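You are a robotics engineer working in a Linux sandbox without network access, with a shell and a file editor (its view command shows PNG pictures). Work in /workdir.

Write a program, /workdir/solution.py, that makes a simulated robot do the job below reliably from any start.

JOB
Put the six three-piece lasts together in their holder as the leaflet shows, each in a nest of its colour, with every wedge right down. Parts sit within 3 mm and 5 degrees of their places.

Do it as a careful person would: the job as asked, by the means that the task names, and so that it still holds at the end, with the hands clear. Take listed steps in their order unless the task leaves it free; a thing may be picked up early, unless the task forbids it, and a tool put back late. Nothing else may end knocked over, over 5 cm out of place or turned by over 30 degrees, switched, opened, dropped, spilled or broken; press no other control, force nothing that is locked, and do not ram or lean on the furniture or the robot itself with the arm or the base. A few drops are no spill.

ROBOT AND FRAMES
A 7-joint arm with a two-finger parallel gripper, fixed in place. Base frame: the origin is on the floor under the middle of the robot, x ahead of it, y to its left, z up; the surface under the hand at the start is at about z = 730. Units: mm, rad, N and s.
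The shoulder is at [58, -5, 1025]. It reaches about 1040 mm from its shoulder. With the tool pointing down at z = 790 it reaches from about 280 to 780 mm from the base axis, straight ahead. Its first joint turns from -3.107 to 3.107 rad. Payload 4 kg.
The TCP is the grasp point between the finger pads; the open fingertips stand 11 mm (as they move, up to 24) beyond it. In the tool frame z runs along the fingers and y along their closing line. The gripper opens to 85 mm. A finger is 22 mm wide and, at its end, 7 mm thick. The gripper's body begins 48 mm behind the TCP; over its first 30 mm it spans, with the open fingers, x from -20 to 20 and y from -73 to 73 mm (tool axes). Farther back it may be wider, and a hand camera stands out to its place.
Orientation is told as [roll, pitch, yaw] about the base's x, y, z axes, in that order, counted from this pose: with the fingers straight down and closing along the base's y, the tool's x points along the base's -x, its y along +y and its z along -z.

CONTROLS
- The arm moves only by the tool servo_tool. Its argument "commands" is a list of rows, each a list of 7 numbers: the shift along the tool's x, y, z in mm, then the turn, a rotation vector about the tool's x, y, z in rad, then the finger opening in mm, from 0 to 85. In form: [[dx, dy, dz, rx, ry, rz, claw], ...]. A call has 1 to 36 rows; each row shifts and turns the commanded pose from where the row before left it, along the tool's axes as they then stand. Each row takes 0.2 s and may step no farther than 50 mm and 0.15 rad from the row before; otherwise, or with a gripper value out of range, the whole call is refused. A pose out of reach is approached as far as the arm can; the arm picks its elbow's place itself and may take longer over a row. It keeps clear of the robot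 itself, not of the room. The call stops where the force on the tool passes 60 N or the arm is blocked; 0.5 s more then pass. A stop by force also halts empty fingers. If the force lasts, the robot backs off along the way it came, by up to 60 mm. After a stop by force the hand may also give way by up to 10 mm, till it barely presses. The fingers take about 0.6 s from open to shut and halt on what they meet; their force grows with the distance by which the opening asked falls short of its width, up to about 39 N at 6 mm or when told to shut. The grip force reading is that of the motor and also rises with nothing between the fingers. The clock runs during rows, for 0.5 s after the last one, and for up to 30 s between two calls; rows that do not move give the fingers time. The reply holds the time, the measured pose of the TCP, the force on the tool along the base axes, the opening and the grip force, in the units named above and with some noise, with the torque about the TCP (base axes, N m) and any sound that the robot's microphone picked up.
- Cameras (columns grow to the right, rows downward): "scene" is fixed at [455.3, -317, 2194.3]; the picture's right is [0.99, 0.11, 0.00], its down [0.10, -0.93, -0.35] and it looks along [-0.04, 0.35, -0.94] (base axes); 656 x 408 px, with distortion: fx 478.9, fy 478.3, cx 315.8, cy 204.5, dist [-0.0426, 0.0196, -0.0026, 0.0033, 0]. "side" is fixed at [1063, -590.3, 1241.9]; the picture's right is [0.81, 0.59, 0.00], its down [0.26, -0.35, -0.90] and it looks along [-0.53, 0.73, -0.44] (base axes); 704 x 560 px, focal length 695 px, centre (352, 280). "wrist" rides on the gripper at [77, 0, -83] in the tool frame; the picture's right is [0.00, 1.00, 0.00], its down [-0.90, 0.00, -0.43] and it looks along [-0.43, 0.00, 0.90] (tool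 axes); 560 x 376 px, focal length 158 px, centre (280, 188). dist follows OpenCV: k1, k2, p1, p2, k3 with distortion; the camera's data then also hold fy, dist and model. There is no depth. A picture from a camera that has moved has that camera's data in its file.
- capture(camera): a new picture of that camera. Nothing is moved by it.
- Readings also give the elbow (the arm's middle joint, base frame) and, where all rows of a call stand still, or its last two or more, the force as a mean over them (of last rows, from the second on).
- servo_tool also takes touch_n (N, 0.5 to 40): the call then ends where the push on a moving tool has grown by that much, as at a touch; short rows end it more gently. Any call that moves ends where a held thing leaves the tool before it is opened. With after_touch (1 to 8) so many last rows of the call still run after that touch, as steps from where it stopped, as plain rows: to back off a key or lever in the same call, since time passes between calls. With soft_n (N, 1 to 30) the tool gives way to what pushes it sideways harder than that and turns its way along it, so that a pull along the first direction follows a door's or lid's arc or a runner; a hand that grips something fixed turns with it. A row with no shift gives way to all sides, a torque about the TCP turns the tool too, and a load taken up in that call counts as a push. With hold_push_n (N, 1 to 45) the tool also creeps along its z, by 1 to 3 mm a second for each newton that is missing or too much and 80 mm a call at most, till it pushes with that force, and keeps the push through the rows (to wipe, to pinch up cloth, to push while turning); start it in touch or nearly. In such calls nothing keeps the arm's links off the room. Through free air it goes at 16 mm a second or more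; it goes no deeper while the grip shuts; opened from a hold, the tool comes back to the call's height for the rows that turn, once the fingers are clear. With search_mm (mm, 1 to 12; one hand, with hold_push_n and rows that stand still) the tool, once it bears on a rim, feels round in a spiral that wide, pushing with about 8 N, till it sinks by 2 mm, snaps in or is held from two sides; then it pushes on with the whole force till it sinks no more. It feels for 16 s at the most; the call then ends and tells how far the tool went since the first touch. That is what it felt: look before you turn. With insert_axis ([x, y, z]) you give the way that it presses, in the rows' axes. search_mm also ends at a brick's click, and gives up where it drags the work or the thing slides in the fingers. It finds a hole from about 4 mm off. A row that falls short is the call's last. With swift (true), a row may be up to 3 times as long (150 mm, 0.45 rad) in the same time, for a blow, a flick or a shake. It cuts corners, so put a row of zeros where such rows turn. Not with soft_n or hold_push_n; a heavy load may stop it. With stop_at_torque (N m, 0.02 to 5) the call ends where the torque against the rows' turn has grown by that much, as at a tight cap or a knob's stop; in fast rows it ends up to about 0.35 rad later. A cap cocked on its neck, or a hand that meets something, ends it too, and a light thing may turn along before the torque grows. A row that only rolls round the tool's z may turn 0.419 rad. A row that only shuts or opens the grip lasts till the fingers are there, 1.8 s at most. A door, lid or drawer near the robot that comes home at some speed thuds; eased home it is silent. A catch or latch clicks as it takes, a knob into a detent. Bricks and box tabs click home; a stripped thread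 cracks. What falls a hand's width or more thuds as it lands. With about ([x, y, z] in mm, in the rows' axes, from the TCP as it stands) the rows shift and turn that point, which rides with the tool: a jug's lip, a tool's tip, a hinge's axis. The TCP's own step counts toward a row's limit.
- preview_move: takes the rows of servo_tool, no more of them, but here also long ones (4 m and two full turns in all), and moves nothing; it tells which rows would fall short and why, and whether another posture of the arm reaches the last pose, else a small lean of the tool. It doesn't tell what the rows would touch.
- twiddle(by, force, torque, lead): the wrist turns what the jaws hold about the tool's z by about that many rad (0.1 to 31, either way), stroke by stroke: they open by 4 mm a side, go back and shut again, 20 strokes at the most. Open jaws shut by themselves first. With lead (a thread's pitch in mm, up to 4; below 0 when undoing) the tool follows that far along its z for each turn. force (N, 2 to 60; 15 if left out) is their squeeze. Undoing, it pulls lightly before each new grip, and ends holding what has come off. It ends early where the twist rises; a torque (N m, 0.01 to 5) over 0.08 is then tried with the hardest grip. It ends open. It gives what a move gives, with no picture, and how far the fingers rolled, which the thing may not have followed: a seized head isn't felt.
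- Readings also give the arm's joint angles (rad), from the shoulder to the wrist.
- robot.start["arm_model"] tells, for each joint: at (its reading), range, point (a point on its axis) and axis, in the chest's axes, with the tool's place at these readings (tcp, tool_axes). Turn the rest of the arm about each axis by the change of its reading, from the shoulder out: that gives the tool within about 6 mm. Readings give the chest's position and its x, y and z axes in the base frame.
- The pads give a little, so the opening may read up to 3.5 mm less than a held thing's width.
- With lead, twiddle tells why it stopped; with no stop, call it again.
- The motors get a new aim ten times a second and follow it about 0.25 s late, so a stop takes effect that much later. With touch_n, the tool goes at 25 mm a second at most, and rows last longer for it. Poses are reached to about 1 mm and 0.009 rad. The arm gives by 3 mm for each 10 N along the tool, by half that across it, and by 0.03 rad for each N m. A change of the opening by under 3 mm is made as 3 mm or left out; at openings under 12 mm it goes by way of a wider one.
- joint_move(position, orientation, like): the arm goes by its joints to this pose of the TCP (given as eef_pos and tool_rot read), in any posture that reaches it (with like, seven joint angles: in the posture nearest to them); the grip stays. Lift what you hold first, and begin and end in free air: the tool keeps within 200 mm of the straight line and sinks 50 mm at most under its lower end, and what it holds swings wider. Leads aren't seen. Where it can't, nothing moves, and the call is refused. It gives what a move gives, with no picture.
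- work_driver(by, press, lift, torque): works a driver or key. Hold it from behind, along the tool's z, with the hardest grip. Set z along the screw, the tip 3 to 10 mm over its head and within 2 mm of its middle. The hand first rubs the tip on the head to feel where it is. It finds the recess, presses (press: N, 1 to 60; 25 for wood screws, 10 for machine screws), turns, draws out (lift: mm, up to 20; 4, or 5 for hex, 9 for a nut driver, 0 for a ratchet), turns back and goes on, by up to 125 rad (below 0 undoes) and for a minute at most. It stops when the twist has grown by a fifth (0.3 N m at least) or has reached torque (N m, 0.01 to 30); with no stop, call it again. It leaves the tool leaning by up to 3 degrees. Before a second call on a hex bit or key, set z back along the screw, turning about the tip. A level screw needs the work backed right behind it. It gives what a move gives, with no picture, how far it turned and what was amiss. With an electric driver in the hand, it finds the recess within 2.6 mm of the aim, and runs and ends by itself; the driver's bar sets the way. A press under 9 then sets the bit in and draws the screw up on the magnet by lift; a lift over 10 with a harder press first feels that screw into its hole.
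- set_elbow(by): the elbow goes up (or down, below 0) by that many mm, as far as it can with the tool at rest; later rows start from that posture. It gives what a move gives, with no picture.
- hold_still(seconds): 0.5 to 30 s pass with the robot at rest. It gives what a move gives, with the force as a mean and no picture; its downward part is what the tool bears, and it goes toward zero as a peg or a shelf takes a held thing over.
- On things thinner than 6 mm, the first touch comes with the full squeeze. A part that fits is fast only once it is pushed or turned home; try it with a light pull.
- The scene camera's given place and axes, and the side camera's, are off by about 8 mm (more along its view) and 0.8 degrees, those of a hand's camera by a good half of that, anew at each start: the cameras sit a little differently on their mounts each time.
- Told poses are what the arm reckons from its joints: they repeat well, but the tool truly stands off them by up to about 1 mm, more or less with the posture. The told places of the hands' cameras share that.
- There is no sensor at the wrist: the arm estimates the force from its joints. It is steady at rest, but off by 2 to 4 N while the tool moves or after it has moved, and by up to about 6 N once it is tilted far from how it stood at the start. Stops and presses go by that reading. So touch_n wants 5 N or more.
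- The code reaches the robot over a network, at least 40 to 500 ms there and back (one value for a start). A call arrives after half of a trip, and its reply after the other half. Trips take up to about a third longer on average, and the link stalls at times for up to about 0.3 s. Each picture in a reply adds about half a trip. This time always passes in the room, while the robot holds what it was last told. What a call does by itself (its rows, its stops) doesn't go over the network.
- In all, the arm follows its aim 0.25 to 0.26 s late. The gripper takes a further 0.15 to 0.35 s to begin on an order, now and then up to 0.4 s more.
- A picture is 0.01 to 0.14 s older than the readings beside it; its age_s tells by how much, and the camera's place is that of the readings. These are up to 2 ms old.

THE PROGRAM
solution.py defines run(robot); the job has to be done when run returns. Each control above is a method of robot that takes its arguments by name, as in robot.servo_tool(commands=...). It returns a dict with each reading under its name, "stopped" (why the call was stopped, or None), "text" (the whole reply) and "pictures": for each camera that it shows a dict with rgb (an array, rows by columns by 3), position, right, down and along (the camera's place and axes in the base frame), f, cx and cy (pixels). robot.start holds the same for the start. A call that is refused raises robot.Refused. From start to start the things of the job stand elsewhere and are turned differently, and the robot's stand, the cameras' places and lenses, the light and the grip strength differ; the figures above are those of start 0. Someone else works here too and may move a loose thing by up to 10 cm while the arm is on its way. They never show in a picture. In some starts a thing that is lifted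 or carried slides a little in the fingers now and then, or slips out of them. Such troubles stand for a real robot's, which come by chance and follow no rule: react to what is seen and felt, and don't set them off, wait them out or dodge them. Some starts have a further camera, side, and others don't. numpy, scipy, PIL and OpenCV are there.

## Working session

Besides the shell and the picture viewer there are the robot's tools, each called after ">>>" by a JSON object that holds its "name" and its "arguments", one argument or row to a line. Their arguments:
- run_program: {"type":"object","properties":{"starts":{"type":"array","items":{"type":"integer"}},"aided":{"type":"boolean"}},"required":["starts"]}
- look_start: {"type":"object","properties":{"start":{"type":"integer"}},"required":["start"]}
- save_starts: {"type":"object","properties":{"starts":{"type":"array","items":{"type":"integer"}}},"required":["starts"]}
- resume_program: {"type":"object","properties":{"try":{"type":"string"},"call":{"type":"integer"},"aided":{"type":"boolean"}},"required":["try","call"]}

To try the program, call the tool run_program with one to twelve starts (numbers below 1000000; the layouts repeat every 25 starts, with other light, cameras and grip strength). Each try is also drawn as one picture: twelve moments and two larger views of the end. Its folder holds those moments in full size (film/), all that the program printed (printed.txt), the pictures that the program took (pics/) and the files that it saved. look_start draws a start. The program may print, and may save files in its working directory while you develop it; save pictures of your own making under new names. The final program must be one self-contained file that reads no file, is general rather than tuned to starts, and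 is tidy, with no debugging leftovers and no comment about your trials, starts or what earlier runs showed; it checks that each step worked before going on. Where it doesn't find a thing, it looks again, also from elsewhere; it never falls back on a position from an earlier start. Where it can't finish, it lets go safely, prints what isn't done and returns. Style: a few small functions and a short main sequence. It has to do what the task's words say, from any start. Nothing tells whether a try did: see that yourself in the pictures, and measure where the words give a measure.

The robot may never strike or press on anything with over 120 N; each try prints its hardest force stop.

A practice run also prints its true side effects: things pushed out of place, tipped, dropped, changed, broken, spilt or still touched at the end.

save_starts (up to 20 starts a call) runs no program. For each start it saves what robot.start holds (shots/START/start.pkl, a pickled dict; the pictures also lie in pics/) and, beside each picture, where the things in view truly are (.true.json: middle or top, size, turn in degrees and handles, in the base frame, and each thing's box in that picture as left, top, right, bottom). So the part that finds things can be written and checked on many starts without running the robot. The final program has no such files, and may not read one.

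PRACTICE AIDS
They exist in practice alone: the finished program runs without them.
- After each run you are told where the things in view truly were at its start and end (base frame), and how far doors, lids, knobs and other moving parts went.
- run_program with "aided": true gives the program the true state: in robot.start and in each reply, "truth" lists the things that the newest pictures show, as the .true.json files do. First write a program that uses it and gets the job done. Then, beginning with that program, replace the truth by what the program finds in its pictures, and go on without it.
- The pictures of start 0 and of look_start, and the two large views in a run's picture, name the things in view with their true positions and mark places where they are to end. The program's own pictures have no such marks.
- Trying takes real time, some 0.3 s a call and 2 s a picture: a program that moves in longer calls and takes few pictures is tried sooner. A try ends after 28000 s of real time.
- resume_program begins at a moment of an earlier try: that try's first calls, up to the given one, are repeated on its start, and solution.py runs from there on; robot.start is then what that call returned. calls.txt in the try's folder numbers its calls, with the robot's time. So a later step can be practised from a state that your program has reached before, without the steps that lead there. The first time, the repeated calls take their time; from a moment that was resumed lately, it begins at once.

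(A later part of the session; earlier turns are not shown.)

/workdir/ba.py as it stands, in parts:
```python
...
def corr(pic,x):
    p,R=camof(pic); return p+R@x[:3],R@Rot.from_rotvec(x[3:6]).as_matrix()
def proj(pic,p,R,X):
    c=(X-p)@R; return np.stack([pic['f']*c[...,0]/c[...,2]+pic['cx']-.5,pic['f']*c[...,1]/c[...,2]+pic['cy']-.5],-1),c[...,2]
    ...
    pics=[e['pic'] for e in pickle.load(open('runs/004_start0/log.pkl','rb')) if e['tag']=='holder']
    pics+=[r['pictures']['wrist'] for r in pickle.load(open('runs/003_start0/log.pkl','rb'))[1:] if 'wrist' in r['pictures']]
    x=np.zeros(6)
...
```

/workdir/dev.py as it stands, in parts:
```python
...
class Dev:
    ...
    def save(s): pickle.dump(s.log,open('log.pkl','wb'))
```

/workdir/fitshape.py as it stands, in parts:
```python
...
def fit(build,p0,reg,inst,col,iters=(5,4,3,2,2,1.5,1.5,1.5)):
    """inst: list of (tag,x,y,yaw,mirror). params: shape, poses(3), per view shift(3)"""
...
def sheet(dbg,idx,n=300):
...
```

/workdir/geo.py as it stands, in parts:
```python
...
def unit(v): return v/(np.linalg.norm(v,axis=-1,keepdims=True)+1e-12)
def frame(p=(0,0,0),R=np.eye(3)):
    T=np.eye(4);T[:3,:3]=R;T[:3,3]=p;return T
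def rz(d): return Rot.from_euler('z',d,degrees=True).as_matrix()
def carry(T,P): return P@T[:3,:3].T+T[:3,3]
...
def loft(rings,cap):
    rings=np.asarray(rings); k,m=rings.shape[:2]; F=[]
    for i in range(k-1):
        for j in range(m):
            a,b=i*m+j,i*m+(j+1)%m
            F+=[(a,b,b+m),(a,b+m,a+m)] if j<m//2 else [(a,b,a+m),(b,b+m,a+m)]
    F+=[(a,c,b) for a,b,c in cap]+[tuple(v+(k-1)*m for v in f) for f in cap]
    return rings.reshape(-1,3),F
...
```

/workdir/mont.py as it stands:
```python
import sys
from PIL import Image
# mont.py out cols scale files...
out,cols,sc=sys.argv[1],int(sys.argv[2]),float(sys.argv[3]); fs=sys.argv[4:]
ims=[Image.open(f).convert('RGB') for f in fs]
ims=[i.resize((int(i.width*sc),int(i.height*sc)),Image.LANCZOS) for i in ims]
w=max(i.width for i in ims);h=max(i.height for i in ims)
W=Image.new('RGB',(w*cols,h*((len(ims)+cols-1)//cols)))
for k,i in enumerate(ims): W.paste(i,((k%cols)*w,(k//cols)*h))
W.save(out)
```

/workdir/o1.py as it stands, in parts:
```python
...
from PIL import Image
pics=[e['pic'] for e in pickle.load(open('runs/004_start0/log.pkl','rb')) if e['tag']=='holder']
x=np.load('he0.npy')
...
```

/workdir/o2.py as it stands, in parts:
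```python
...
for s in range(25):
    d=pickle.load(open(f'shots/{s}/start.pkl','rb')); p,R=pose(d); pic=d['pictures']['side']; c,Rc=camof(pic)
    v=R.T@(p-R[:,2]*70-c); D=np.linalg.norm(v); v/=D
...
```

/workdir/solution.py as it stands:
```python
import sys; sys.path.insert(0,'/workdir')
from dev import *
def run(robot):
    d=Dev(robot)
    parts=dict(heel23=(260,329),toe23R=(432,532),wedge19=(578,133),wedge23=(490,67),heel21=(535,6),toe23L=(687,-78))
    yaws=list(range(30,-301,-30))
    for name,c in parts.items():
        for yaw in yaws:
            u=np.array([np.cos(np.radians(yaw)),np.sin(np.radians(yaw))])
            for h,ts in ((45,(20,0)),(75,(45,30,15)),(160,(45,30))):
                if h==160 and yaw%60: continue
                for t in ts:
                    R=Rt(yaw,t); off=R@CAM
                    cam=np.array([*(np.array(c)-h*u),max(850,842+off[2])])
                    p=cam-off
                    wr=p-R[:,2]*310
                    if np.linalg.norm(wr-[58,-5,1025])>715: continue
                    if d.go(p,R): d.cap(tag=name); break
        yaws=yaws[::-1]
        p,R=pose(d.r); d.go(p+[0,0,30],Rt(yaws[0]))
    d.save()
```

View /workdir/v/a.png

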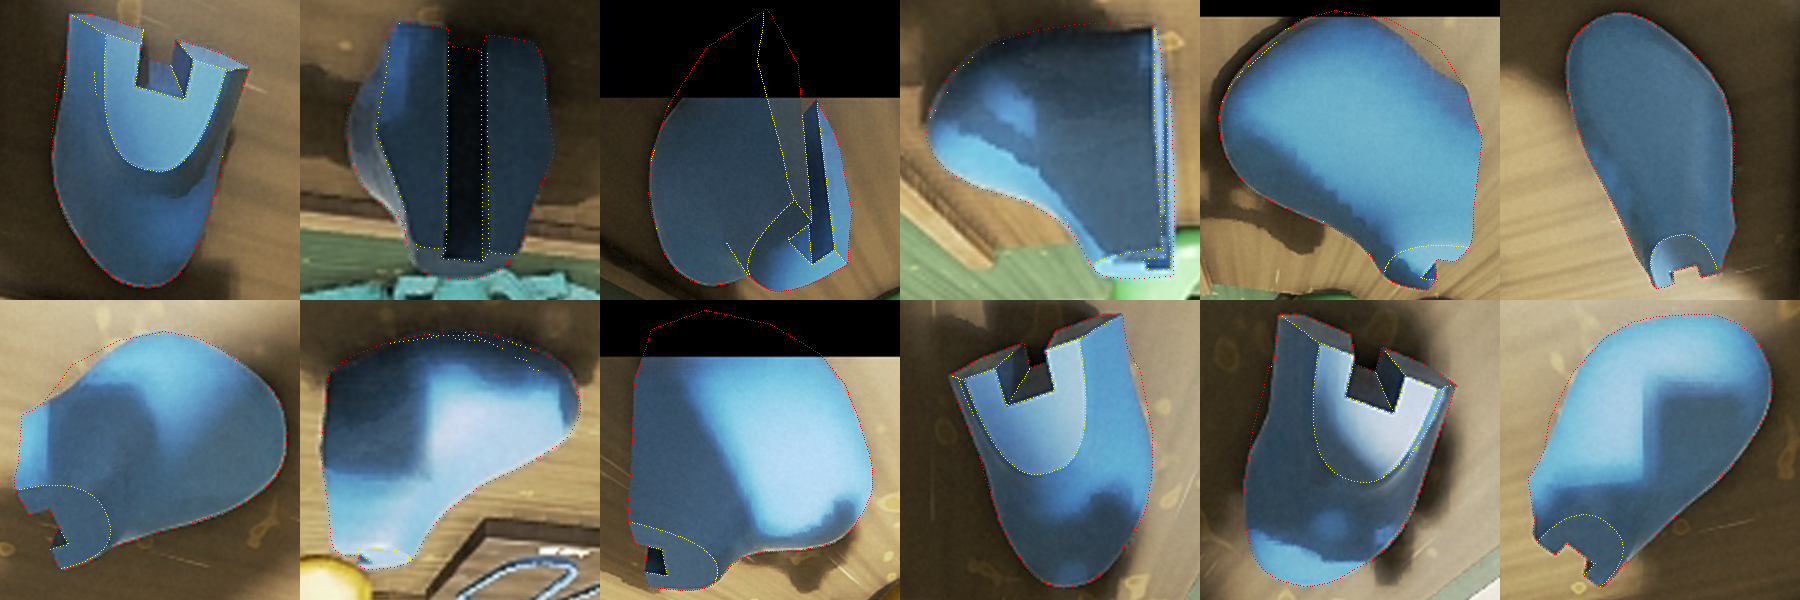

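```bash
cd /workdir; cat >> fitshape.py <<'E'
U=np.array([0,.18,.38,.57,.76,.92,1]); U=np.r_[U,U[-2::-1]]
def body2(zs,ln,xs,t0,slope,g,dp,sign):
    a=np.linspace(0,12,25); u=CubicSpline(np.arange(13),U)(a); rings=[]
    for z,l,row in zip(zs,ln,xs):
        xy=np.r_[[(g,dp),(g,0)],np.c_[CubicSpline(np.arange(13),row)(a),l*u],[(-g,0),(-g,dp)]]
        rings.append(np.c_[xy[:,0]*sign,(xy[:,1]+t0+slope*z)*sign,np.full(len(xy),z)])
    n=len(rings[0]); h=n//2
    cap=[(0,j,j+1) for j in range(1,h)]+[(0,h,n-1)]+[(n-1,j,j+1) for j in range(h,n-2)]
    return loft(rings,cap)
def d2(t,z): return np.diff(np.diff(t,axis=0)/np.diff(z)[:,None],axis=0)
def resample(V,K):
    R=np.array(V).reshape(K,-1,3)[:,2:-2]; ln=[];xs=[]
    for r in R:
        y=np.abs(r[:,1]-r[0,1]); x=r[:,0]*np.sign(r[0,0]); k=y.argmax(); ln.append(y[k])
        xs.append(np.r_[np.interp(U[:7]*y[k],y[:k+1],x[:k+1]),np.interp(U[7:]*y[k],y[k:][::-1],x[k:][::-1])])
    return np.array(ln),np.array(xs)
E
cat > fit_toe2.py <<'E'
from fitshape import *
np.set_printoptions(precision=1,suppress=True,linewidth=170)
zs=np.array([0,2,5,10,16,23,31.4,37,43,50,56,58.7]); K=len(zs)
ln,xs=resample(pickle.load(open('toe.pkl','rb'))[1][0],K)
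for k in range(6): 
    xs[k,1]=xs[k,0]+.5;xs[k,11]=xs[k,12]-.5; xs[k,2]=(xs[k,1]+xs[k,3])/2; xs[k,10]=(xs[k,11]+xs[k,9])/2
def build(p,i):
    t=p[:K*14].reshape(K,14); return body2(zs,t[:,0],t[:,1:],6.,p[-3],p[-2],p[-1],1)
cut=np.interp(zs,[0,2,5,12,21,31.4,40,50,56,58.7],[17.18,18.71,19.73,20.21,20.63,21.66,18.19,14.35,13.02,11.19])
def reg(p):
    t=p[:K*14].reshape(K,14); w=np.array([1,1.5,3,5,5,2,4,4,4,2])[:,None]*np.r_[.4,np.ones(13)]
    return np.r_[(d2(t,zs)*w).ravel(),np.diff(t[:,1:],3,axis=1).ravel()*.15,(t[:,1]+t[:,-1])*2,(t[:,1]-cut)]
p0=np.r_[np.c_[ln,xs].ravel(),.048,4.9,5.75]
p,dbg=fit(build,p0,reg,[('toe23R',402,499.1,-41.6,0),('toe23L',727.9,-90.4,74.2,1)],'b',iters=(6,6,5,4,3,3,2,2,1.5,1.5,1.5))
print(np.c_[zs,p[:K*14].reshape(K,14)],p[-3:]*[1000,10,10]); V=build(p,0)[0]; print(V.min(0),V.max(0),np.ptp(V,axis=0))
pickle.dump((np.c_[zs,p[:K*14].reshape(K,14)],build(p,0)),open('toe2.pkl','wb')); sheet(dbg,[0,2,7,9,12,14,16,21,23,25,5,19])
E
cat > fit_heel2.py <<'E'
from fitshape import *
np.set_printoptions(precision=1,suppress=True,linewidth=170)
zs=np.array([0,2,5,12,21,31.4,40,50,56,58.7]); K=len(zs)
ln,xs=resample(pickle.load(open('heel.pkl','rb'))[1][0],K)
def build(p,i):
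    t=p[:K*7].reshape(K,7); return body2(zs,t[:,0],np.c_[t[:,1:],np.zeros(K),-t[:,:0:-1]],6.,p[-3],p[-2],p[-1],-1)
def reg(p):
    t=p[:K*7].reshape(K,7); return np.r_[(d2(t,zs)*np.array([1,1,3,5,1.5,5,5,2])[:,None]).ravel(),np.diff(np.c_[t[:,1:],np.zeros(K),-t[:,-1]],3,axis=1).ravel()*.3]
p0=np.r_[np.c_[ln,xs[:,:6]].ravel(),.048,4.9,5.75]
p,dbg=fit(build,p0,reg,[('heel23',278.5,349.6,-44.5,0)],'b',iters=(3,2,1.5,1.5,1.5))
print(np.c_[zs,p[:K*7].reshape(K,7)],p[-3:]*[1000,10,10]); V=build(p,0)[0]; print(np.ptp(V,axis=0))
pickle.dump((np.c_[zs,p[:K*7].reshape(K,7)],build(p,0)),open('heel2.pkl','wb'))
E
python3 fit_heel2.py | tail -13;python3 fit_toe2.py | tail -15
```

```text
4 [(np.float64(-0.0), np.float64(0.12), 5575), (np.float64(0.01), np.float64(0.15), 3335)]
poses [278.5 349.6 -44.5] view shift rms 0.15
[[ 0.  41.1 17.  18.4 18.4 17.1 14.   8.2]
 [ 2.  41.8 18.7 19.6 19.8 18.6 15.4  9.1]
 [ 5.  42.9 19.8 20.7 20.9 19.5 16.5 10.9]
 [12.  43.7 20.2 21.2 21.5 20.3 17.1 11.4]
 [21.  43.2 20.6 21.6 21.6 20.3 17.2 11.3]
 [31.4 40.5 21.7 21.7 21.3 20.1 17.2 11.1]
 [40.  37.2 18.2 18.6 18.2 17.1 14.8  9.7]
 [50.  33.7 14.4 15.  14.7 13.8 12.   7.9]
 [56.  31.5 13.  13.1 12.8 12.1 10.6  7.4]
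 [58.7 29.7 11.2 11.  10.8 10.3  9.1  6.2]] [47.2 49.  57.5]
[43.4 44.3 58.7]
10 [(np.float64(-0.01), np.float64(0.13), 6500), (np.float64(-0.02), np.float64(0.13), 3074)]
poses [402.  499.2 -41.6 727.8 -90.4  74.2] view shift rms 0.24
[[  0.   73.6  17.2  20.4  25.3  24.9  18.1   7.5  -5.5 -18.4 -27.  -28.6 -25.3 -21.3 -17.3]
 [  2.   74.7  18.8  21.6  26.4  26.6  18.3   7.7  -5.4 -19.4 -27.6 -29.1 -25.9 -21.7 -18.7]
 [  5.   74.8  19.8  22.6  27.3  27.1  19.4   8.4  -6.3 -20.8 -27.6 -29.4 -26.2 -21.8 -19.8]
 [ 10.   75.5  20.2  23.2  27.8  27.3  19.2   8.2  -7.1 -21.8 -26.4 -29.1 -26.2 -21.5 -20.3]
 [ 16.   72.2  20.3  23.2  27.1  26.6  19.4   8.4  -6.7 -20.2 -25.4 -27.6 -25.3 -21.3 -20.3]
 [ 23.   62.   20.9  22.8  25.3  25.   19.9   8.7  -5.5 -17.  -22.4 -24.6 -23.7 -21.3 -20.9]
 [ 31.4  43.7  21.6  21.9  22.3  22.1  18.5   8.6  -3.7 -12.8 -18.1 -20.4 -21.3 -21.6 -21.6]
 [ 37.   36.1  19.4  18.2  18.   18.   15.6   7.7  -2.7 -11.  -15.6 -17.9 -18.8 -19.4 -19.4]
 [ 43.   28.7  17.   14.7  14.4  14.   12.5   6.8  -1.8  -9.3 -13.1 -15.1 -16.4 -16.9 -17. ]
 [ 50.   24.1  14.3  13.3  13.4  11.4   9.9   5.9  -0.8  -7.4 -10.7 -12.8 -14.1 -14.5 -14.3]
 [ 56.   20.8  13.   12.7  12.5  10.1   8.4   5.5  -0.1  -6.3  -9.2 -11.1 -12.4 -12.9 -13. ]
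 [ 58.7  19.   11.2  11.   10.6   9.8   8.2   5.4   0.1  -5.5  -8.3  -9.9 -10.7 -11.1 -11.2]] [48.1 49.2 57.4]
[-29.4   6.    0. ] [28.5 82.  58.7] [57.9 76.  58.7]
```

View /workdir/v/a.png

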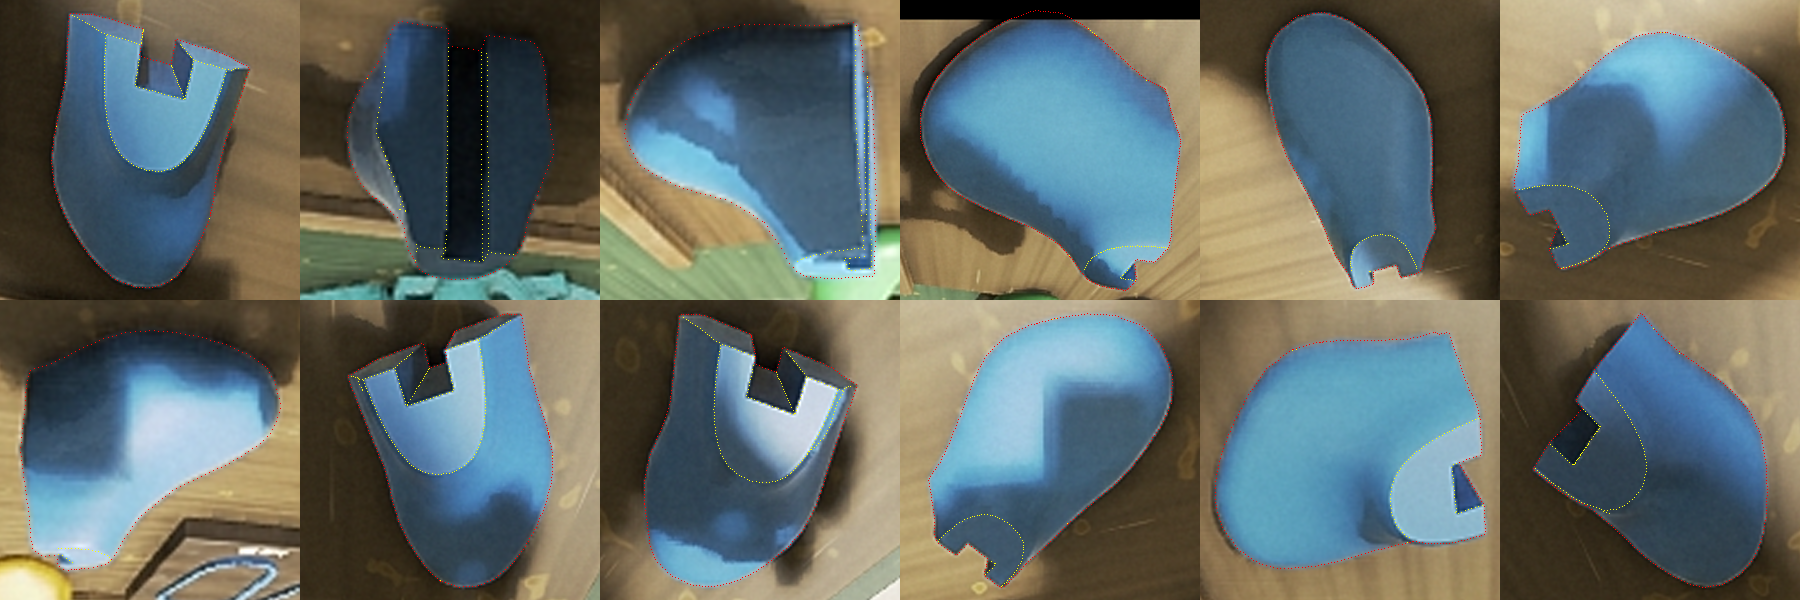

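```bash
cd /workdir; cat > fit_wedge.py <<'E'
from fitshape import *
np.set_printoptions(precision=2,suppress=True,linewidth=170)
def build(p,i):
    H,t0,sl,g,d,z0,w0,w1,w2,w3,w4,zr,gb,db,z1,dt,zt=p
    zs=[0,z0-.01,z0,z1,zr,H-2.8,H-zt,H]; zs=[0,z0-.01,z0,z1,zr,H-2.8,H]; rings=[]
    for z in zs:
        w=np.interp(z,[0,3,zr,H-2.8,H],[w0,w1,w2,w3,w4]); t=t0+sl*z; gg=np.interp(z,[z0,z1],[gb,g]); dd=np.interp(z,[z0-.01,z0,z1,H-2.8,H],[.01,db,d,d,dt])
        h=np.array([(gg,-t-dd),(gg,-t),(w,-t),(w,t),(gg,t),(gg,t+dd)]); xy=np.r_[h,-h]; rings.append(np.c_[xy,np.full(12,z)])
    cap=[(2,3,4),(2,4,1),(8,9,10),(8,10,7),(4,5,6),(4,6,7),(10,11,0),(10,0,1),(1,4,7),(1,7,10)]
    return loft(rings,cap)
names='H,t0,sl,g,d,z0,w0,w1,w2,w3,w4,zr,gb,db,z1,dt,zt'.split(',')
for tag,c,s,col in (('wedge23',(490,67,121),1,'b'),('wedge19',(578,133,179),.87,'g')):
    p0=np.array([58.7*s,7.5*s,.048,4.4,5.2,2,18*s,19.5*s,21.6*s,13*s,11.2*s,31.4*s,4.4,5.2,7,5.2,1])
    reg=lambda p:(p-p0)*.3
    p,dbg=fit(build,p0,reg,[(tag,*c,0)],col,iters=(4,3,2,2,1.5,1.5,1.5,1.2))
    print(dict(zip(names,np.round(p,3).tolist())),np.ptp(build(p,0)[0],axis=0))
    sheet(dbg,[1,3,4,6,8,11,12,13,14,9,2,5]); Image.open('v/a.png').save(f'v/{tag}.png')
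E
python3 fit_wedge.py | grep -v "^[0-6] "; python3 mont.py v/a.png 1 1 v/wedge23.png v/wedge19.png
```

```text
7 [(np.float64(-0.01), np.float64(0.17), 2456), (np.float64(-0.03), np.float64(0.16), 2365)]
poses [488.76  67.71 120.92] view shift rms 0.23
{'H': 58.018, 't0': 7.935, 'sl': 0.053, 'g': 4.474, 'd': 5.021, 'z0': 2.616, 'w0': 17.14, 'w1': 20.11, 'w2': 21.753, 'w3': 12.456, 'w4': 11.204, 'zr': 30.588, 'gb': 2.502, 'db': 2.626, 'z1': 9.197, 'dt': 4.956, 'zt': 1.0} [43.51 31.9  58.02]
7 [(np.float64(-0.09), np.float64(0.16), 426), (np.float64(-0.01), np.float64(0.14), 1725)]
poses [577.29 133.29 179.07] view shift rms 0.11
{'H': 50.762, 't0': 7.032, 'sl': 0.048, 'g': 4.441, 'd': 4.956, 'z0': 3.053, 'w0': 14.62, 'w1': 17.137, 'w2': 18.798, 'w3': 10.993, 'w4': 9.665, 'zr': 26.632, 'gb': 3.661, 'db': 2.252, 'z1': 8.901, 'dt': 5.009, 'zt': 1.0} [37.6  28.94 50.76]
```

View /workdir/v/a.png

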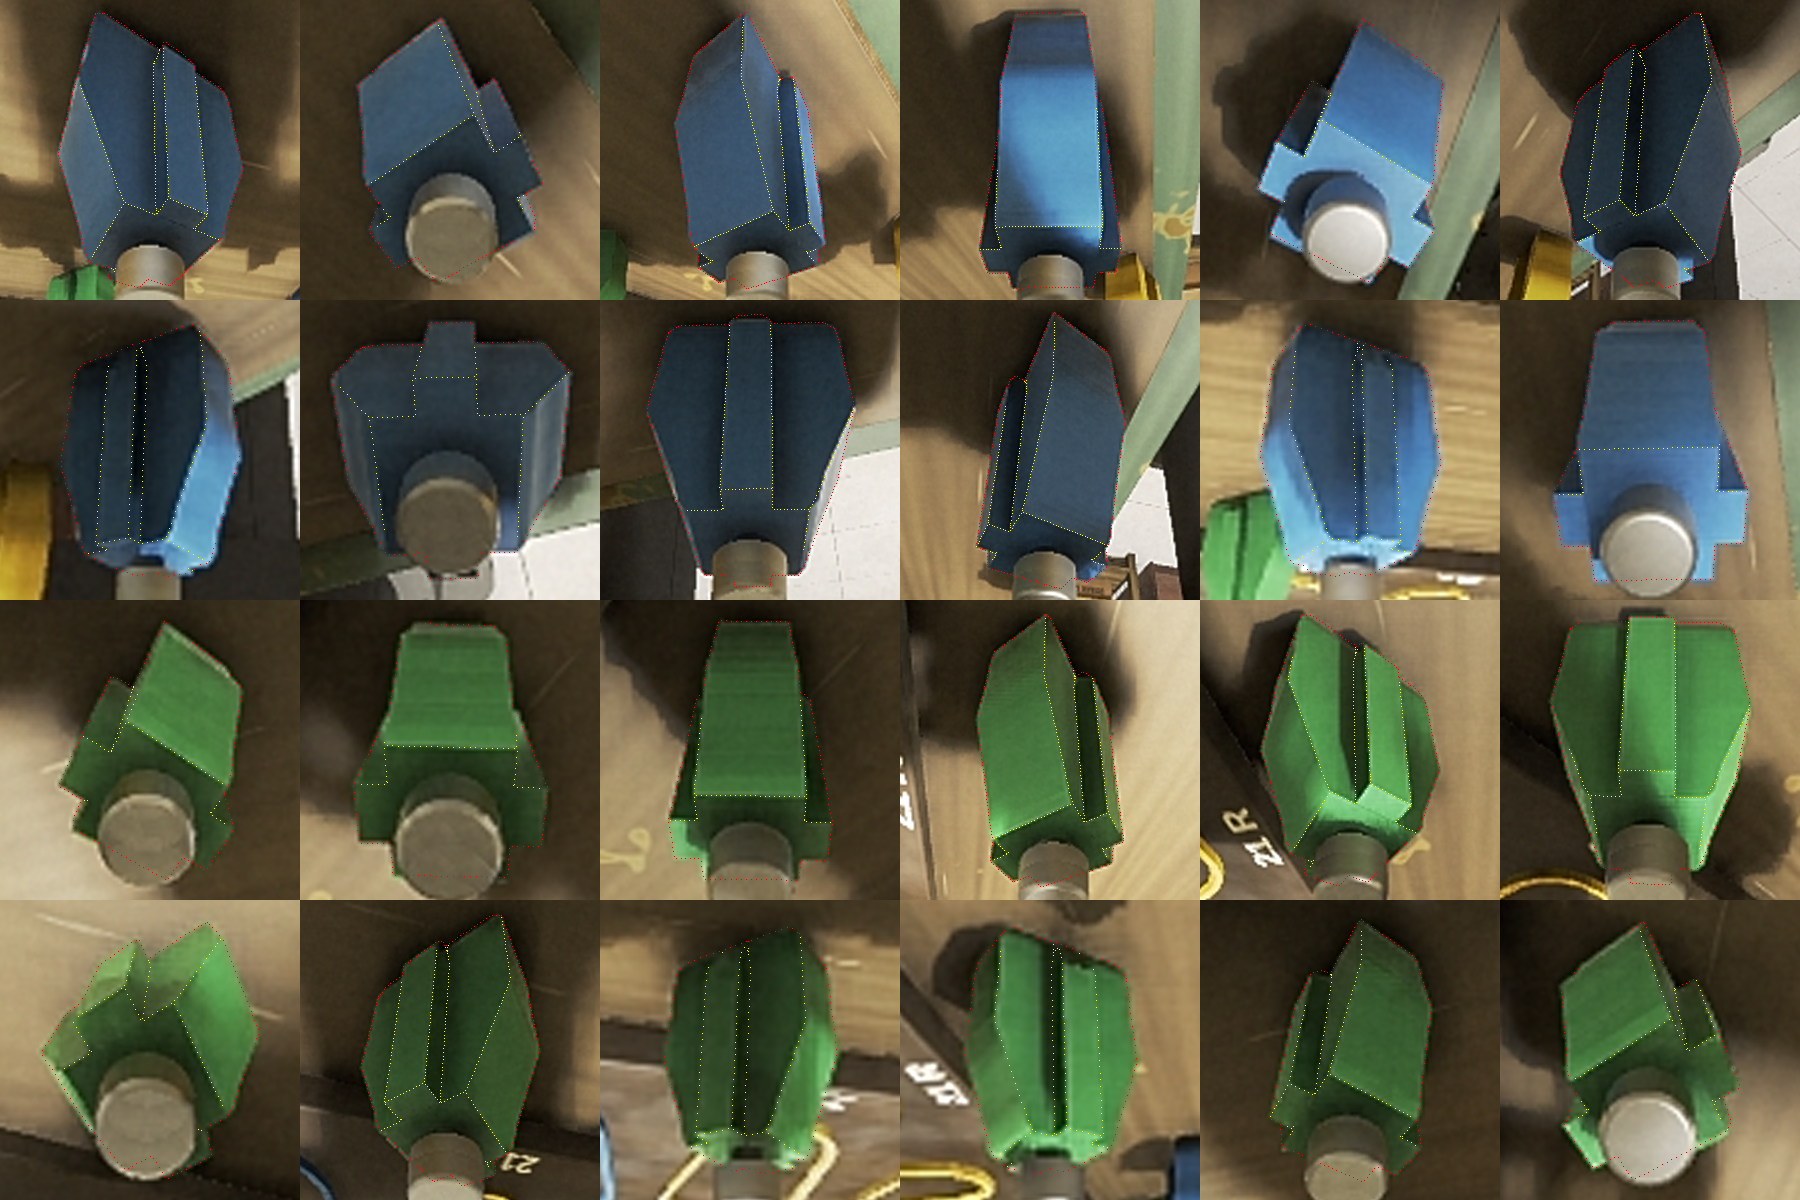

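```bash
cd /workdir
cat > fit_rim.py <<'E'
from geo import *
import pickle,ba
np.set_printoptions(precision=2,suppress=True,linewidth=170)
pics=[e['pic'] for e in pickle.load(open('runs/004_start0/log.pkl','rb')) if e['tag']=='holder']
pics+=[r['pictures']['wrist'] for r in pickle.load(open('runs/003_start0/log.pkl','rb'))[1:] if 'wrist' in r['pictures']][:5]
X0=np.load('he0.npy')
px=np.array([(1025,521),(1045,519),(1063,511),(1080,497),(1094,470),(1100,435),(1114,300),(1121,205),(1116,185),(1100,158),(1075,125),(1055,103),(1040,92),(1022,84),(1005,82),(987,83),(970,88),(955,99),(943,115),(935,136),(930,160),(927,200),(936,300),(950,435),(956,470),(970,497),(987,511),(1005,519)],float)
C0=(px-[1025,301.5])*[.3,-.3]/.935; n=len(C0); T=np.roll(C0,-1,0)-np.roll(C0,1,0); N0=unit(T)[:,::-1]*[1,-1]
def pts(p):
    C=C0+N0*p[:n,None]; s=[p[n],p[n+1],1]; out=[]
    for i in range(6):
        c=(C*s[i//2]+N0*p[n+2]*(1-s[i//2]))*[1 if i%2 else -1,1]+[(i-2.5)*p[n+3],[p[n+4],p[n+5],0][i//2]]
        out.append(c)
    out=np.array(out); return carry(frame(p[n+6:n+9],rz(p[n+9])),np.concatenate([out,np.zeros((6,n,1))],2))
p=np.r_[np.zeros(n),.87,.935,0,83,0,0,617.7,272.2,757,-45.1,X0[:3],np.degrees(X0[3:]),np.zeros(3*len(pics))]
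sub=np.maximum(1,(np.linalg.norm(np.roll(C0,-1,0)-C0,axis=1)/4).astype(int)); k=np.repeat(np.arange(n),sub); fr=np.concatenate([(np.arange(m)+.5)/m for m in sub])
def uvs(p,vi,pic):
    P=pts(p); A,B=P[:,k],P[:,(k+1)%n]; X=A+(B-A)*fr[:,None]; c,R=ba.corr(pic,np.r_[p[n+10:n+13],np.radians(p[n+13:n+16])]); c=c+p[n+16+3*vi:n+19+3*vi]
    uv,z=ba.proj(pic,c,R,X); u2,_=ba.proj(pic,c,R,X+unit(B-A)); return uv.reshape(-1,2),unit(u2-uv).reshape(-1,2)[:,::-1]*[1,-1],z.ravel(),(X-c).reshape(-1,3)
col=np.repeat([0,0,1,1,2,2],len(k))
for it,reach in enumerate((3,2,1.5,1.5,1.5)):
    rows=[];rhs=[];al=[]
    for vi,pic in enumerate(pics):
        uv,nr,z,ray=uvs(p,vi,pic); lg=np.log(pic['rgb'].astype('f4')+10)
        F=np.stack([lg[...,1]-.7*lg[...,0]-.3*lg[...,2],.3*lg[...,0]+.7*lg[...,1]-lg[...,2],lg[...,2]-.7*lg[...,0]-.3*lg[...,1]],-1)
        s=np.arange(-10,10.1,.5); Q=(uv[:,None]+nr[:,None]*s[None,:,None]).astype('f4')
        I=cv2.remap(pic['rgb'].astype('f4'),Q[...,0],Q[...,1],cv2.INTER_LINEAR)
        W=np.array([[-.8,1,-.2],[.3,.7,-1],[-.8,-.2,1]])[col]; f=(I*W[:,None]).sum(2)
        hw=np.clip(2.3*pic['f']/np.maximum(z,1),1,6); win=np.abs(s)<(hw*1.3+reach)[:,None]
        lo=np.maximum(np.where(win&(s<0),f,1e9).min(1),np.where(win&(s>0),f,1e9).min(1)); hi=np.where(win,f,-1e9).max(1)
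        m=np.clip((f-lo[:,None])/(hi-lo+1e-6)[:,None]*2.5-.4,0,1)*win; d=(m*s).sum(1)/(m.sum(1)+1e-9)
        ok=(z>30)&(z<260)&(uv[:,0]>12)&(uv[:,0]<548)&(uv[:,1]>12)&(uv[:,1]<205)&(hi-lo>20)&(-unit(ray)[:,2]>.6)
        J=np.zeros((len(d),len(p)))
        for j in list(range(n+16))+list(range(n+16+3*vi,n+19+3*vi)):
            q=p.copy();q[j]+=1e-3; J[:,j]=((uvs(q,vi,pic)[0]-uv)*nr).sum(1)/1e-3
        w=np.sqrt(ok/(1+(d/.4)**2)); rows.append((J*w[:,None])[ok]); rhs.append((d*w)[ok]); al+=list(d[ok])
    Jq=np.eye(len(p))[n+16:]*3
    A=np.vstack(rows+[Jq,np.eye(len(p))*.2]); b=np.concatenate(rhs+[-Jq@p,np.zeros(len(p))]); p=p+np.linalg.solve(A.T@A,A.T@b)
    print(len(al),np.median(np.abs(al)).round(3),p[n:n+2]*100,p[n+2:n+16],p[n+16:].std().round(2))
C=C0+N0*p[:n,None]; print(np.round(C,1).tolist()); pickle.dump((C,p[n:n+16]),open('rim.pkl','wb'))
E
python3 fit_rim.py; python3 -c "
import numpy as np;x=np.load('/workdir/he0.npy');print(x[:3],np.degrees(x[3:]))"
```

```text
5601 0.443 [87.24 93.35] [  2.34  83.09  -0.08  -0.02 618.21 272.76 756.68 -45.07   2.46  -0.58  10.76   0.31   0.05   0.02] 0.14
5598 0.18 [87.3  93.26] [  2.73  83.13  -0.15   0.01 618.28 272.83 756.55 -45.08   2.51  -0.56  10.79   0.31   0.03   0.03] 0.17
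5560 0.163 [87.35 93.22] [  2.8   83.14  -0.17   0.04 618.33 272.89 756.44 -45.08   2.52  -0.62  10.82   0.3    0.03   0.03] 0.18
5559 0.157 [87.38 93.19] [  2.78  83.16  -0.18   0.07 618.36 272.92 756.36 -45.08   2.54  -0.67  10.85   0.29   0.03   0.03] 0.18
5558 0.157 [87.4  93.17] [  2.75  83.16  -0.18   0.1  618.37 272.93 756.29 -45.08   2.55  -0.7   10.87   0.29   0.03   0.03] 0.18
[[0.0, -70.8], [6.6, -70.5], [12.3, -67.3], [17.2, -62.4], [21.3, -53.8], [23.5, -42.8], [28.3, 0.5], [31.2, 31.0], [29.0, 37.3], [24.5, 46.3], [16.4, 56.9], [9.5, 63.5], [4.8, 67.1], [-1.2, 69.0], [-6.4, 69.6], [-12.1, 69.4], [-17.3, 67.8], [-22.1, 64.6], [-25.8, 59.6], [-28.7, 53.0], [-30.2, 45.4], [-31.3, 32.6], [-27.9, 0.5], [-23.5, -42.8], [-21.4, -53.8], [-17.3, -62.4], [-12.3, -67.3], [-6.6, -70.4]]
[ 2.46838713 -0.75651288 10.81410967] [ 0.27682579  0.05939472 -0.02130955]
```

```bash
cd /workdir
mkdir -p src; cat > src/00_head.py <<'E'
"""Puts six three-piece lasts together in their holder: the toes, then the heels, then the wedges.

Poses are 4x4 matrices in the base frame, in mm. The three pieces of a last share one frame:
its origin lies on the sole under the wedge, y points to the toe and z up.
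"""
from dataclasses import dataclass, field
from functools import lru_cache
from itertools import product

import cv2
import numpy as np
from numpy.linalg import inv, norm
from scipy import ndimage
from scipy.interpolate import CubicSpline
from scipy.spatial import ConvexHull, cKDTree
from scipy.spatial.transform import Rotation

GREEN, YELLOW, BLUE = range(3)
COLOURS = ("green", "yellow", "blue")
UP = np.array([0.0, 0.0, 1.0])


class Trouble(Exception):
    """A step did not work out."""


# ---------------------------------------------------------------- poses

def unit(v):
    return v / (norm(v, axis=-1, keepdims=True) + 1e-12)


def turn(axes, degrees):
    return Rotation.from_euler(axes, degrees, degrees=True).as_matrix()


def frame(place=(0, 0, 0), axes=np.eye(3)):
    pose = np.eye(4)
    pose[:3, :3], pose[:3, 3] = axes, place
    return pose


def carry(pose, points):
    return points @ pose[:3, :3].T + pose[:3, 3]


def nudge(step, about=np.zeros(3)):
    """The motion that turns by the rotation vector step[3:] about a point and shifts by step[:3]."""
    axes = Rotation.from_rotvec(step[3:]).as_matrix()
    return frame(about + step[:3] - axes @ about, axes)


def raised(pose, height):
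    return frame(UP * height) @ pose


def degrees_between(a, b):
    return np.degrees(Rotation.from_matrix(a[:3, :3].T @ b[:3, :3]).magnitude())


def bearing(v):
    return np.degrees(np.arctan2(v[1], v[0]))


def corners(low, high):
    return np.array(list(product(*zip(low, high))), float)

E
cat > src/20_holder.py <<'E'

# ---------------------------------------------------------------- the holder
# Its frame lies in the middle of the plate's top, with x along the row and y toward the toes.

HOLDER_Z, PITCH, RIM_RADIUS = 754.0, 83.15, 2.3
RIM = np.array([  # the middle line of the largest right nest's rim
    (0, -70.8), (6.6, -70.5), (12.3, -67.3), (17.2, -62.4), (21.3, -53.8), (23.5, -42.8), (28.1, 0.5),
    (31.2, 31.8), (29, 37.3), (24.5, 46.3), (16.4, 56.9), (9.5, 63.5), (4.8, 67.1), (-1.2, 69),
    (-6.4, 69.6), (-12.1, 69.4), (-17.3, 67.8), (-22.1, 64.6), (-25.8, 59.6), (-28.7, 53), (-30.2, 45.4),
    (-31.3, 31.8), (-28.1, 0.5), (-23.5, -42.8), (-21.3, -53.8), (-17.2, -62.4), (-12.3, -67.3), (-6.6, -70.5)])


@lru_cache
def rim_line(nest):
    """Points and tangents along a rim, in the holder's frame. Nests 0, 2 and 4 are for left feet."""
    size = SIZES[nest // 2]
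    outward = unit(np.roll(RIM, -1, 0) - np.roll(RIM, 1, 0))[:, ::-1] * [1, -1]
    line = (RIM * size + outward * 2.75 * (1 - size)) * [1 if nest % 2 else -1, 1]
    line = np.c_[line + [(nest - 2.5) * PITCH, 0], np.full(len(line), RIM_RADIUS)]
    steps = np.roll(line, -1, 0) - line
    which, share = subdivide(np.maximum(1, norm(steps, axis=1) // 4).astype(int))
    return line[which] + steps[which] * share[:, None], unit(steps)[which]


def nest_pose(holder, nest):
    return holder @ frame(((nest - 2.5) * PITCH, -16.45 * SIZES[nest // 2], 0))


def spot_holder(view):
    """The rough pose at which the coloured rims match a picture best, and how well they do."""
    cell, low = 4.0, np.array([-400.0, -1100.0])
    x, y = np.meshgrid(np.arange(400) * cell + low[0], np.arange(550) * cell + low[1])
    pixels = view.project(np.dstack([x, y, np.full_like(x, HOLDER_Z)])).astype("f4")
    lines = cv2.morphologyEx(view.tints, cv2.MORPH_TOPHAT, np.ones((5, 5), "u1"))
    lines = cv2.remap(np.minimum(lines, 0.3), pixels, None, cv2.INTER_LINEAR)
    lines = cv2.GaussianBlur(lines, (0, 0), 1.0) - cv2.GaussianBlur(lines, (0, 0), 4.0)
    best = (0.0, None)
    for angle in range(0, 360, 3):
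        stencil = np.zeros((135, 135, 3), "f4")
        for nest in range(6):
            i, j = np.round(rim_line(nest)[0] @ turn("z", angle)[:2].T / cell + 67).astype(int).T
            stencil[j, i, nest // 2] = 1
        match = cv2.matchTemplate(lines, stencil, cv2.TM_CCORR) / stencil.sum()
        _, score, _, at = cv2.minMaxLoc(match)
        if score > best[0]:
            best = (score, frame((*(low + (np.array(at) + 67) * cell), HOLDER_Z), turn("z", angle)))
    return best

E
cat > src/10_shapes.py <<'E'

SIZES = (0.874, 0.932, 1.0)


def subdivide(counts):
    """Cuts segments into pieces: for each piece, its segment and where along it its middle lies."""
    which = np.repeat(np.arange(len(counts)), counts)
    first = np.repeat(np.cumsum(counts) - counts, counts)
    return which, (np.arange(len(which)) - first + 0.5) / counts[which]

E
cat > src/30_view.py <<'E'

# ---------------------------------------------------------------- pictures

TINTS = np.array([(-0.7, 1, -0.3), (0.3, 0.7, -1), (-0.7, -0.3, 1)], "f4")


class View:
    """A picture with the pose of its camera (x right, y down, z ahead)."""

    def __init__(self, picture, mount=np.eye(4), tool=None, claw=None):
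        axes = np.stack([picture["right"], picture["down"], picture["along"]], 1)
        self.told = frame(picture["position"], Rotation.from_matrix(axes).as_matrix())
        self.camera = self.told @ mount
        self.tool, self.claw = tool, claw
        self.rgb = np.asarray(picture["rgb"], "f4")
        self.f, self.middle = picture["f"], np.array([picture["cx"], picture["cy"]]) - 0.5
        self.tints = np.log(self.rgb + 10) @ TINTS.T

    def project(self, points):
        local = carry(inv(self.camera), points)
        return local[..., :2] / np.maximum(local[..., 2:], 1) * self.f + self.middle

E
cat > build.py <<'E'
import glob,sys
t=''.join(open(f).read() for f in sorted(glob.glob('/workdir/src/*.py'))).rstrip()+'\n'
open('/workdir/core.py','w').write(t)
if 'sol' in sys.argv: open('/workdir/solution.py','w').write(t)
E
python3 build.py; cat > t_holder.py <<'E'
from core import *
import pickle,time,json,glob
out={}
for s in range(25):
    d=pickle.load(open(f'shots/{s}/start.pkl','rb')); row=[]; t=time.time()
    for c in ('scene','wrist'):
        sc,H=spot_holder(View(d['pictures'][c])); row.append((round(sc,3),*np.round(H[:2,3]).astype(int).tolist(),int(round(bearing(H[:,0])))))
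        out[s,c]=(sc,H)
    print(s,row,round(time.time()-t,1))
pickle.dump(out,open('rough.pkl','wb'))
E
python3 t_holder.py
```

```text
0 [(0.099, 616, 260, -45), (0.073, 628, 272, -45)] 3.3
1 [(0.09, 688, 112, -90), (0.108, 676, 108, -90)] 3.3
2 [(0.101, 564, -176, -90), (0.085, 584, -196, -90)] 3.3
3 [(0.102, 560, 316, -45), (0.101, 584, 300, -45)] 3.3
4 [(0.097, 480, -460, -135), (0.072, 492, -476, -135)] 3.3
5 [(0.114, 608, 292, -42), (0.098, 628, 272, -45)] 3.4
6 [(0.103, 596, 376, -45), (0.056, 588, 388, -45)] 3.4
7 [(0.108, 588, 104, -90), (0.08, 568, 108, -90)] 3.4
8 [(0.115, 672, 320, -45), (0.077, 656, 316, -45)] 3.4
9 [(0.119, 536, 336, -45), (0.11, 552, 340, -45)] 3.3
10 [(0.095, 552, 336, -45), (0.108, 556, 340, -45)] 3.3
11 [(0.096, 548, 332, -45), (0.075, 556, 344, -45)] 3.3
12 [(0.102, 640, 276, -45), (0.085, 628, 276, -45)] 3.3
13 [(0.074, 564, 300, -45), (0.079, 588, 304, -45)] 3.4
14 [(0.115, 680, -80, -90), (0.083, 684, -96, -90)] 3.4
15 [(0.112, 636, 280, -45), (0.09, 620, 276, -45)] 3.3
16 [(0.116, 676, 232, -45), (0.073, 668, 232, -45)] 3.3
17 [(0.11, 588, 236, -45), (0.081, 588, 244, -45)] 3.3
18 [(0.101, 672, 364, -45), (0.088, 656, 380, -45)] 3.3
19 [(0.11, 664, 240, -45), (0.068, 652, 236, -45)] 3.2
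20 [(0.097, 540, 268, -45), (0.092, 548, 268, -45)] 3.2
21 [(0.112, 584, 380, -45), (0.094, 588, 384, -45)] 3.3
22 [(0.094, 576, 380, -45), (0.068, 584, 388, -45)] 3.3
23 [(0.086, 588, 324, -45), (0.103, 584, 316, -45)] 3.2
24 [(0.1, 592, 296, -45), (0.087, 584, 312, -45)] 3.2
```

```bash
cd /workdir; cat > t_area.py <<'E'
from core import *
import pickle,json,glob
from PIL import Image
R=pickle.load(open('rough.pkl','rb')); A=[]; ims=[]
for s in range(25):
    H=R[s,'wrist'][1]
    for t in json.load(open(f'shots/{s}/pics/000_scene.true.json'))['things']:
        A.append((t['name'][-4:],*carry(inv(H),np.array(t['centre']))[:2],t['foot_top_z'][0],t.get('tilt',0),np.hypot(*t['centre'][:2])))
    far=max(norm(carry(nest_pose(H,n),np.array([0,35,0]))[:2]) for n in range(6)); print(s,np.round(carry(inv(H),np.zeros(3))[:2]),round(far),end=' | ')
    if s in (2,3,6,8,9,10):
        d=pickle.load(open(f'shots/{s}/start.pkl','rb')); v=View(d['pictures']['scene']); H=R[s,'scene'][1]
        x,y=np.meshgrid(np.arange(-675,675,1.5),np.arange(260,-340,-1.5)); px=v.project(carry(H,np.dstack([x,y,x*0-15]))).astype('f4')
        im=cv2.remap(v.rgb,px,None,cv2.INTER_CUBIC).clip(0,255).astype('u1')
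        for t in range(-600,601,100): im[::5,int((t+675)/1.5)]=(255,0,0)
        for t in range(-300,201,100): im[int((260-t)/1.5),::5]=(255,0,0)
        ims.append(im)
print()
for k in (' toe','heel','edge'):
    P=np.array([a[1:] for a in A if a[0]==k]); print(k,P.min(0).round(),P.max(0).round(),'r>780:',(P[:,4]>780).mean().round(2),'r>900',(P[:,4]>900).mean().round(2),'r>960',(P[:,4]>960).sum())
im=np.zeros((400,900,3),'u1')
for a in A: cv2.circle(im,(int((a[1]+675)/1.5),int((260-a[2])/1.5)),3,{' toe':(255,80,80),'heel':(80,255,80),'edge':(90,90,255)}[a[0]],-1 if a[3]>735 else 1)
ims[-1]=im
Image.fromarray(np.vstack([np.hstack(ims[i:i+2]) for i in (0,2,4)])).save('v/a.png')
E
python3 t_area.py
```

```text
0 [-252. -636.] 800 | 1 [ 108. -676.] 765 | 2 [-196. -584.] 725 | 3 [-201. -625.] 762 | 4 [  11. -684.] 738 | 5 [-252. -636.] 800 | 6 [-141. -690.] 790 | 7 [ 108. -568.] 668 | 8 [-240. -687.] 836 | 9 [-150. -631.] 741 | 10 [-153. -634.] 745 | 11 [-150. -636.] 746 | 12 [-249. -639.] 801 | 13 [-201. -631.] 767 | 14 [ -96. -684.] 765 | 15 [-243. -634.] 793 | 16 [-308. -636.] 834 | 17 [-243. -588.] 756 | 18 [-195. -733.] 852 | 19 [-294. -628.] 819 | 20 [-198. -577.] 721 | 21 [-144. -687.] 789 | 22 [-139. -687.] 786 | 23 [-190. -636.] 766 | 24 [-192. -634.] 765 | 
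 toe [-525. -262.  725.    0.  420.] [ 531.   89.  739.   17. 1036.] r>780: 0.39 r>900 0.13 r>960 5
heel [-526. -269.  718.    0.  355.] [523.  86. 739. 106. 997.] r>780: 0.14 r>900 0.05 r>960 3
edge [-202. -267.  739.    0.  338.] [ 213. -129.  739.    0.  687.] r>780: 0.0 r>900 0.0 r>960 0
```

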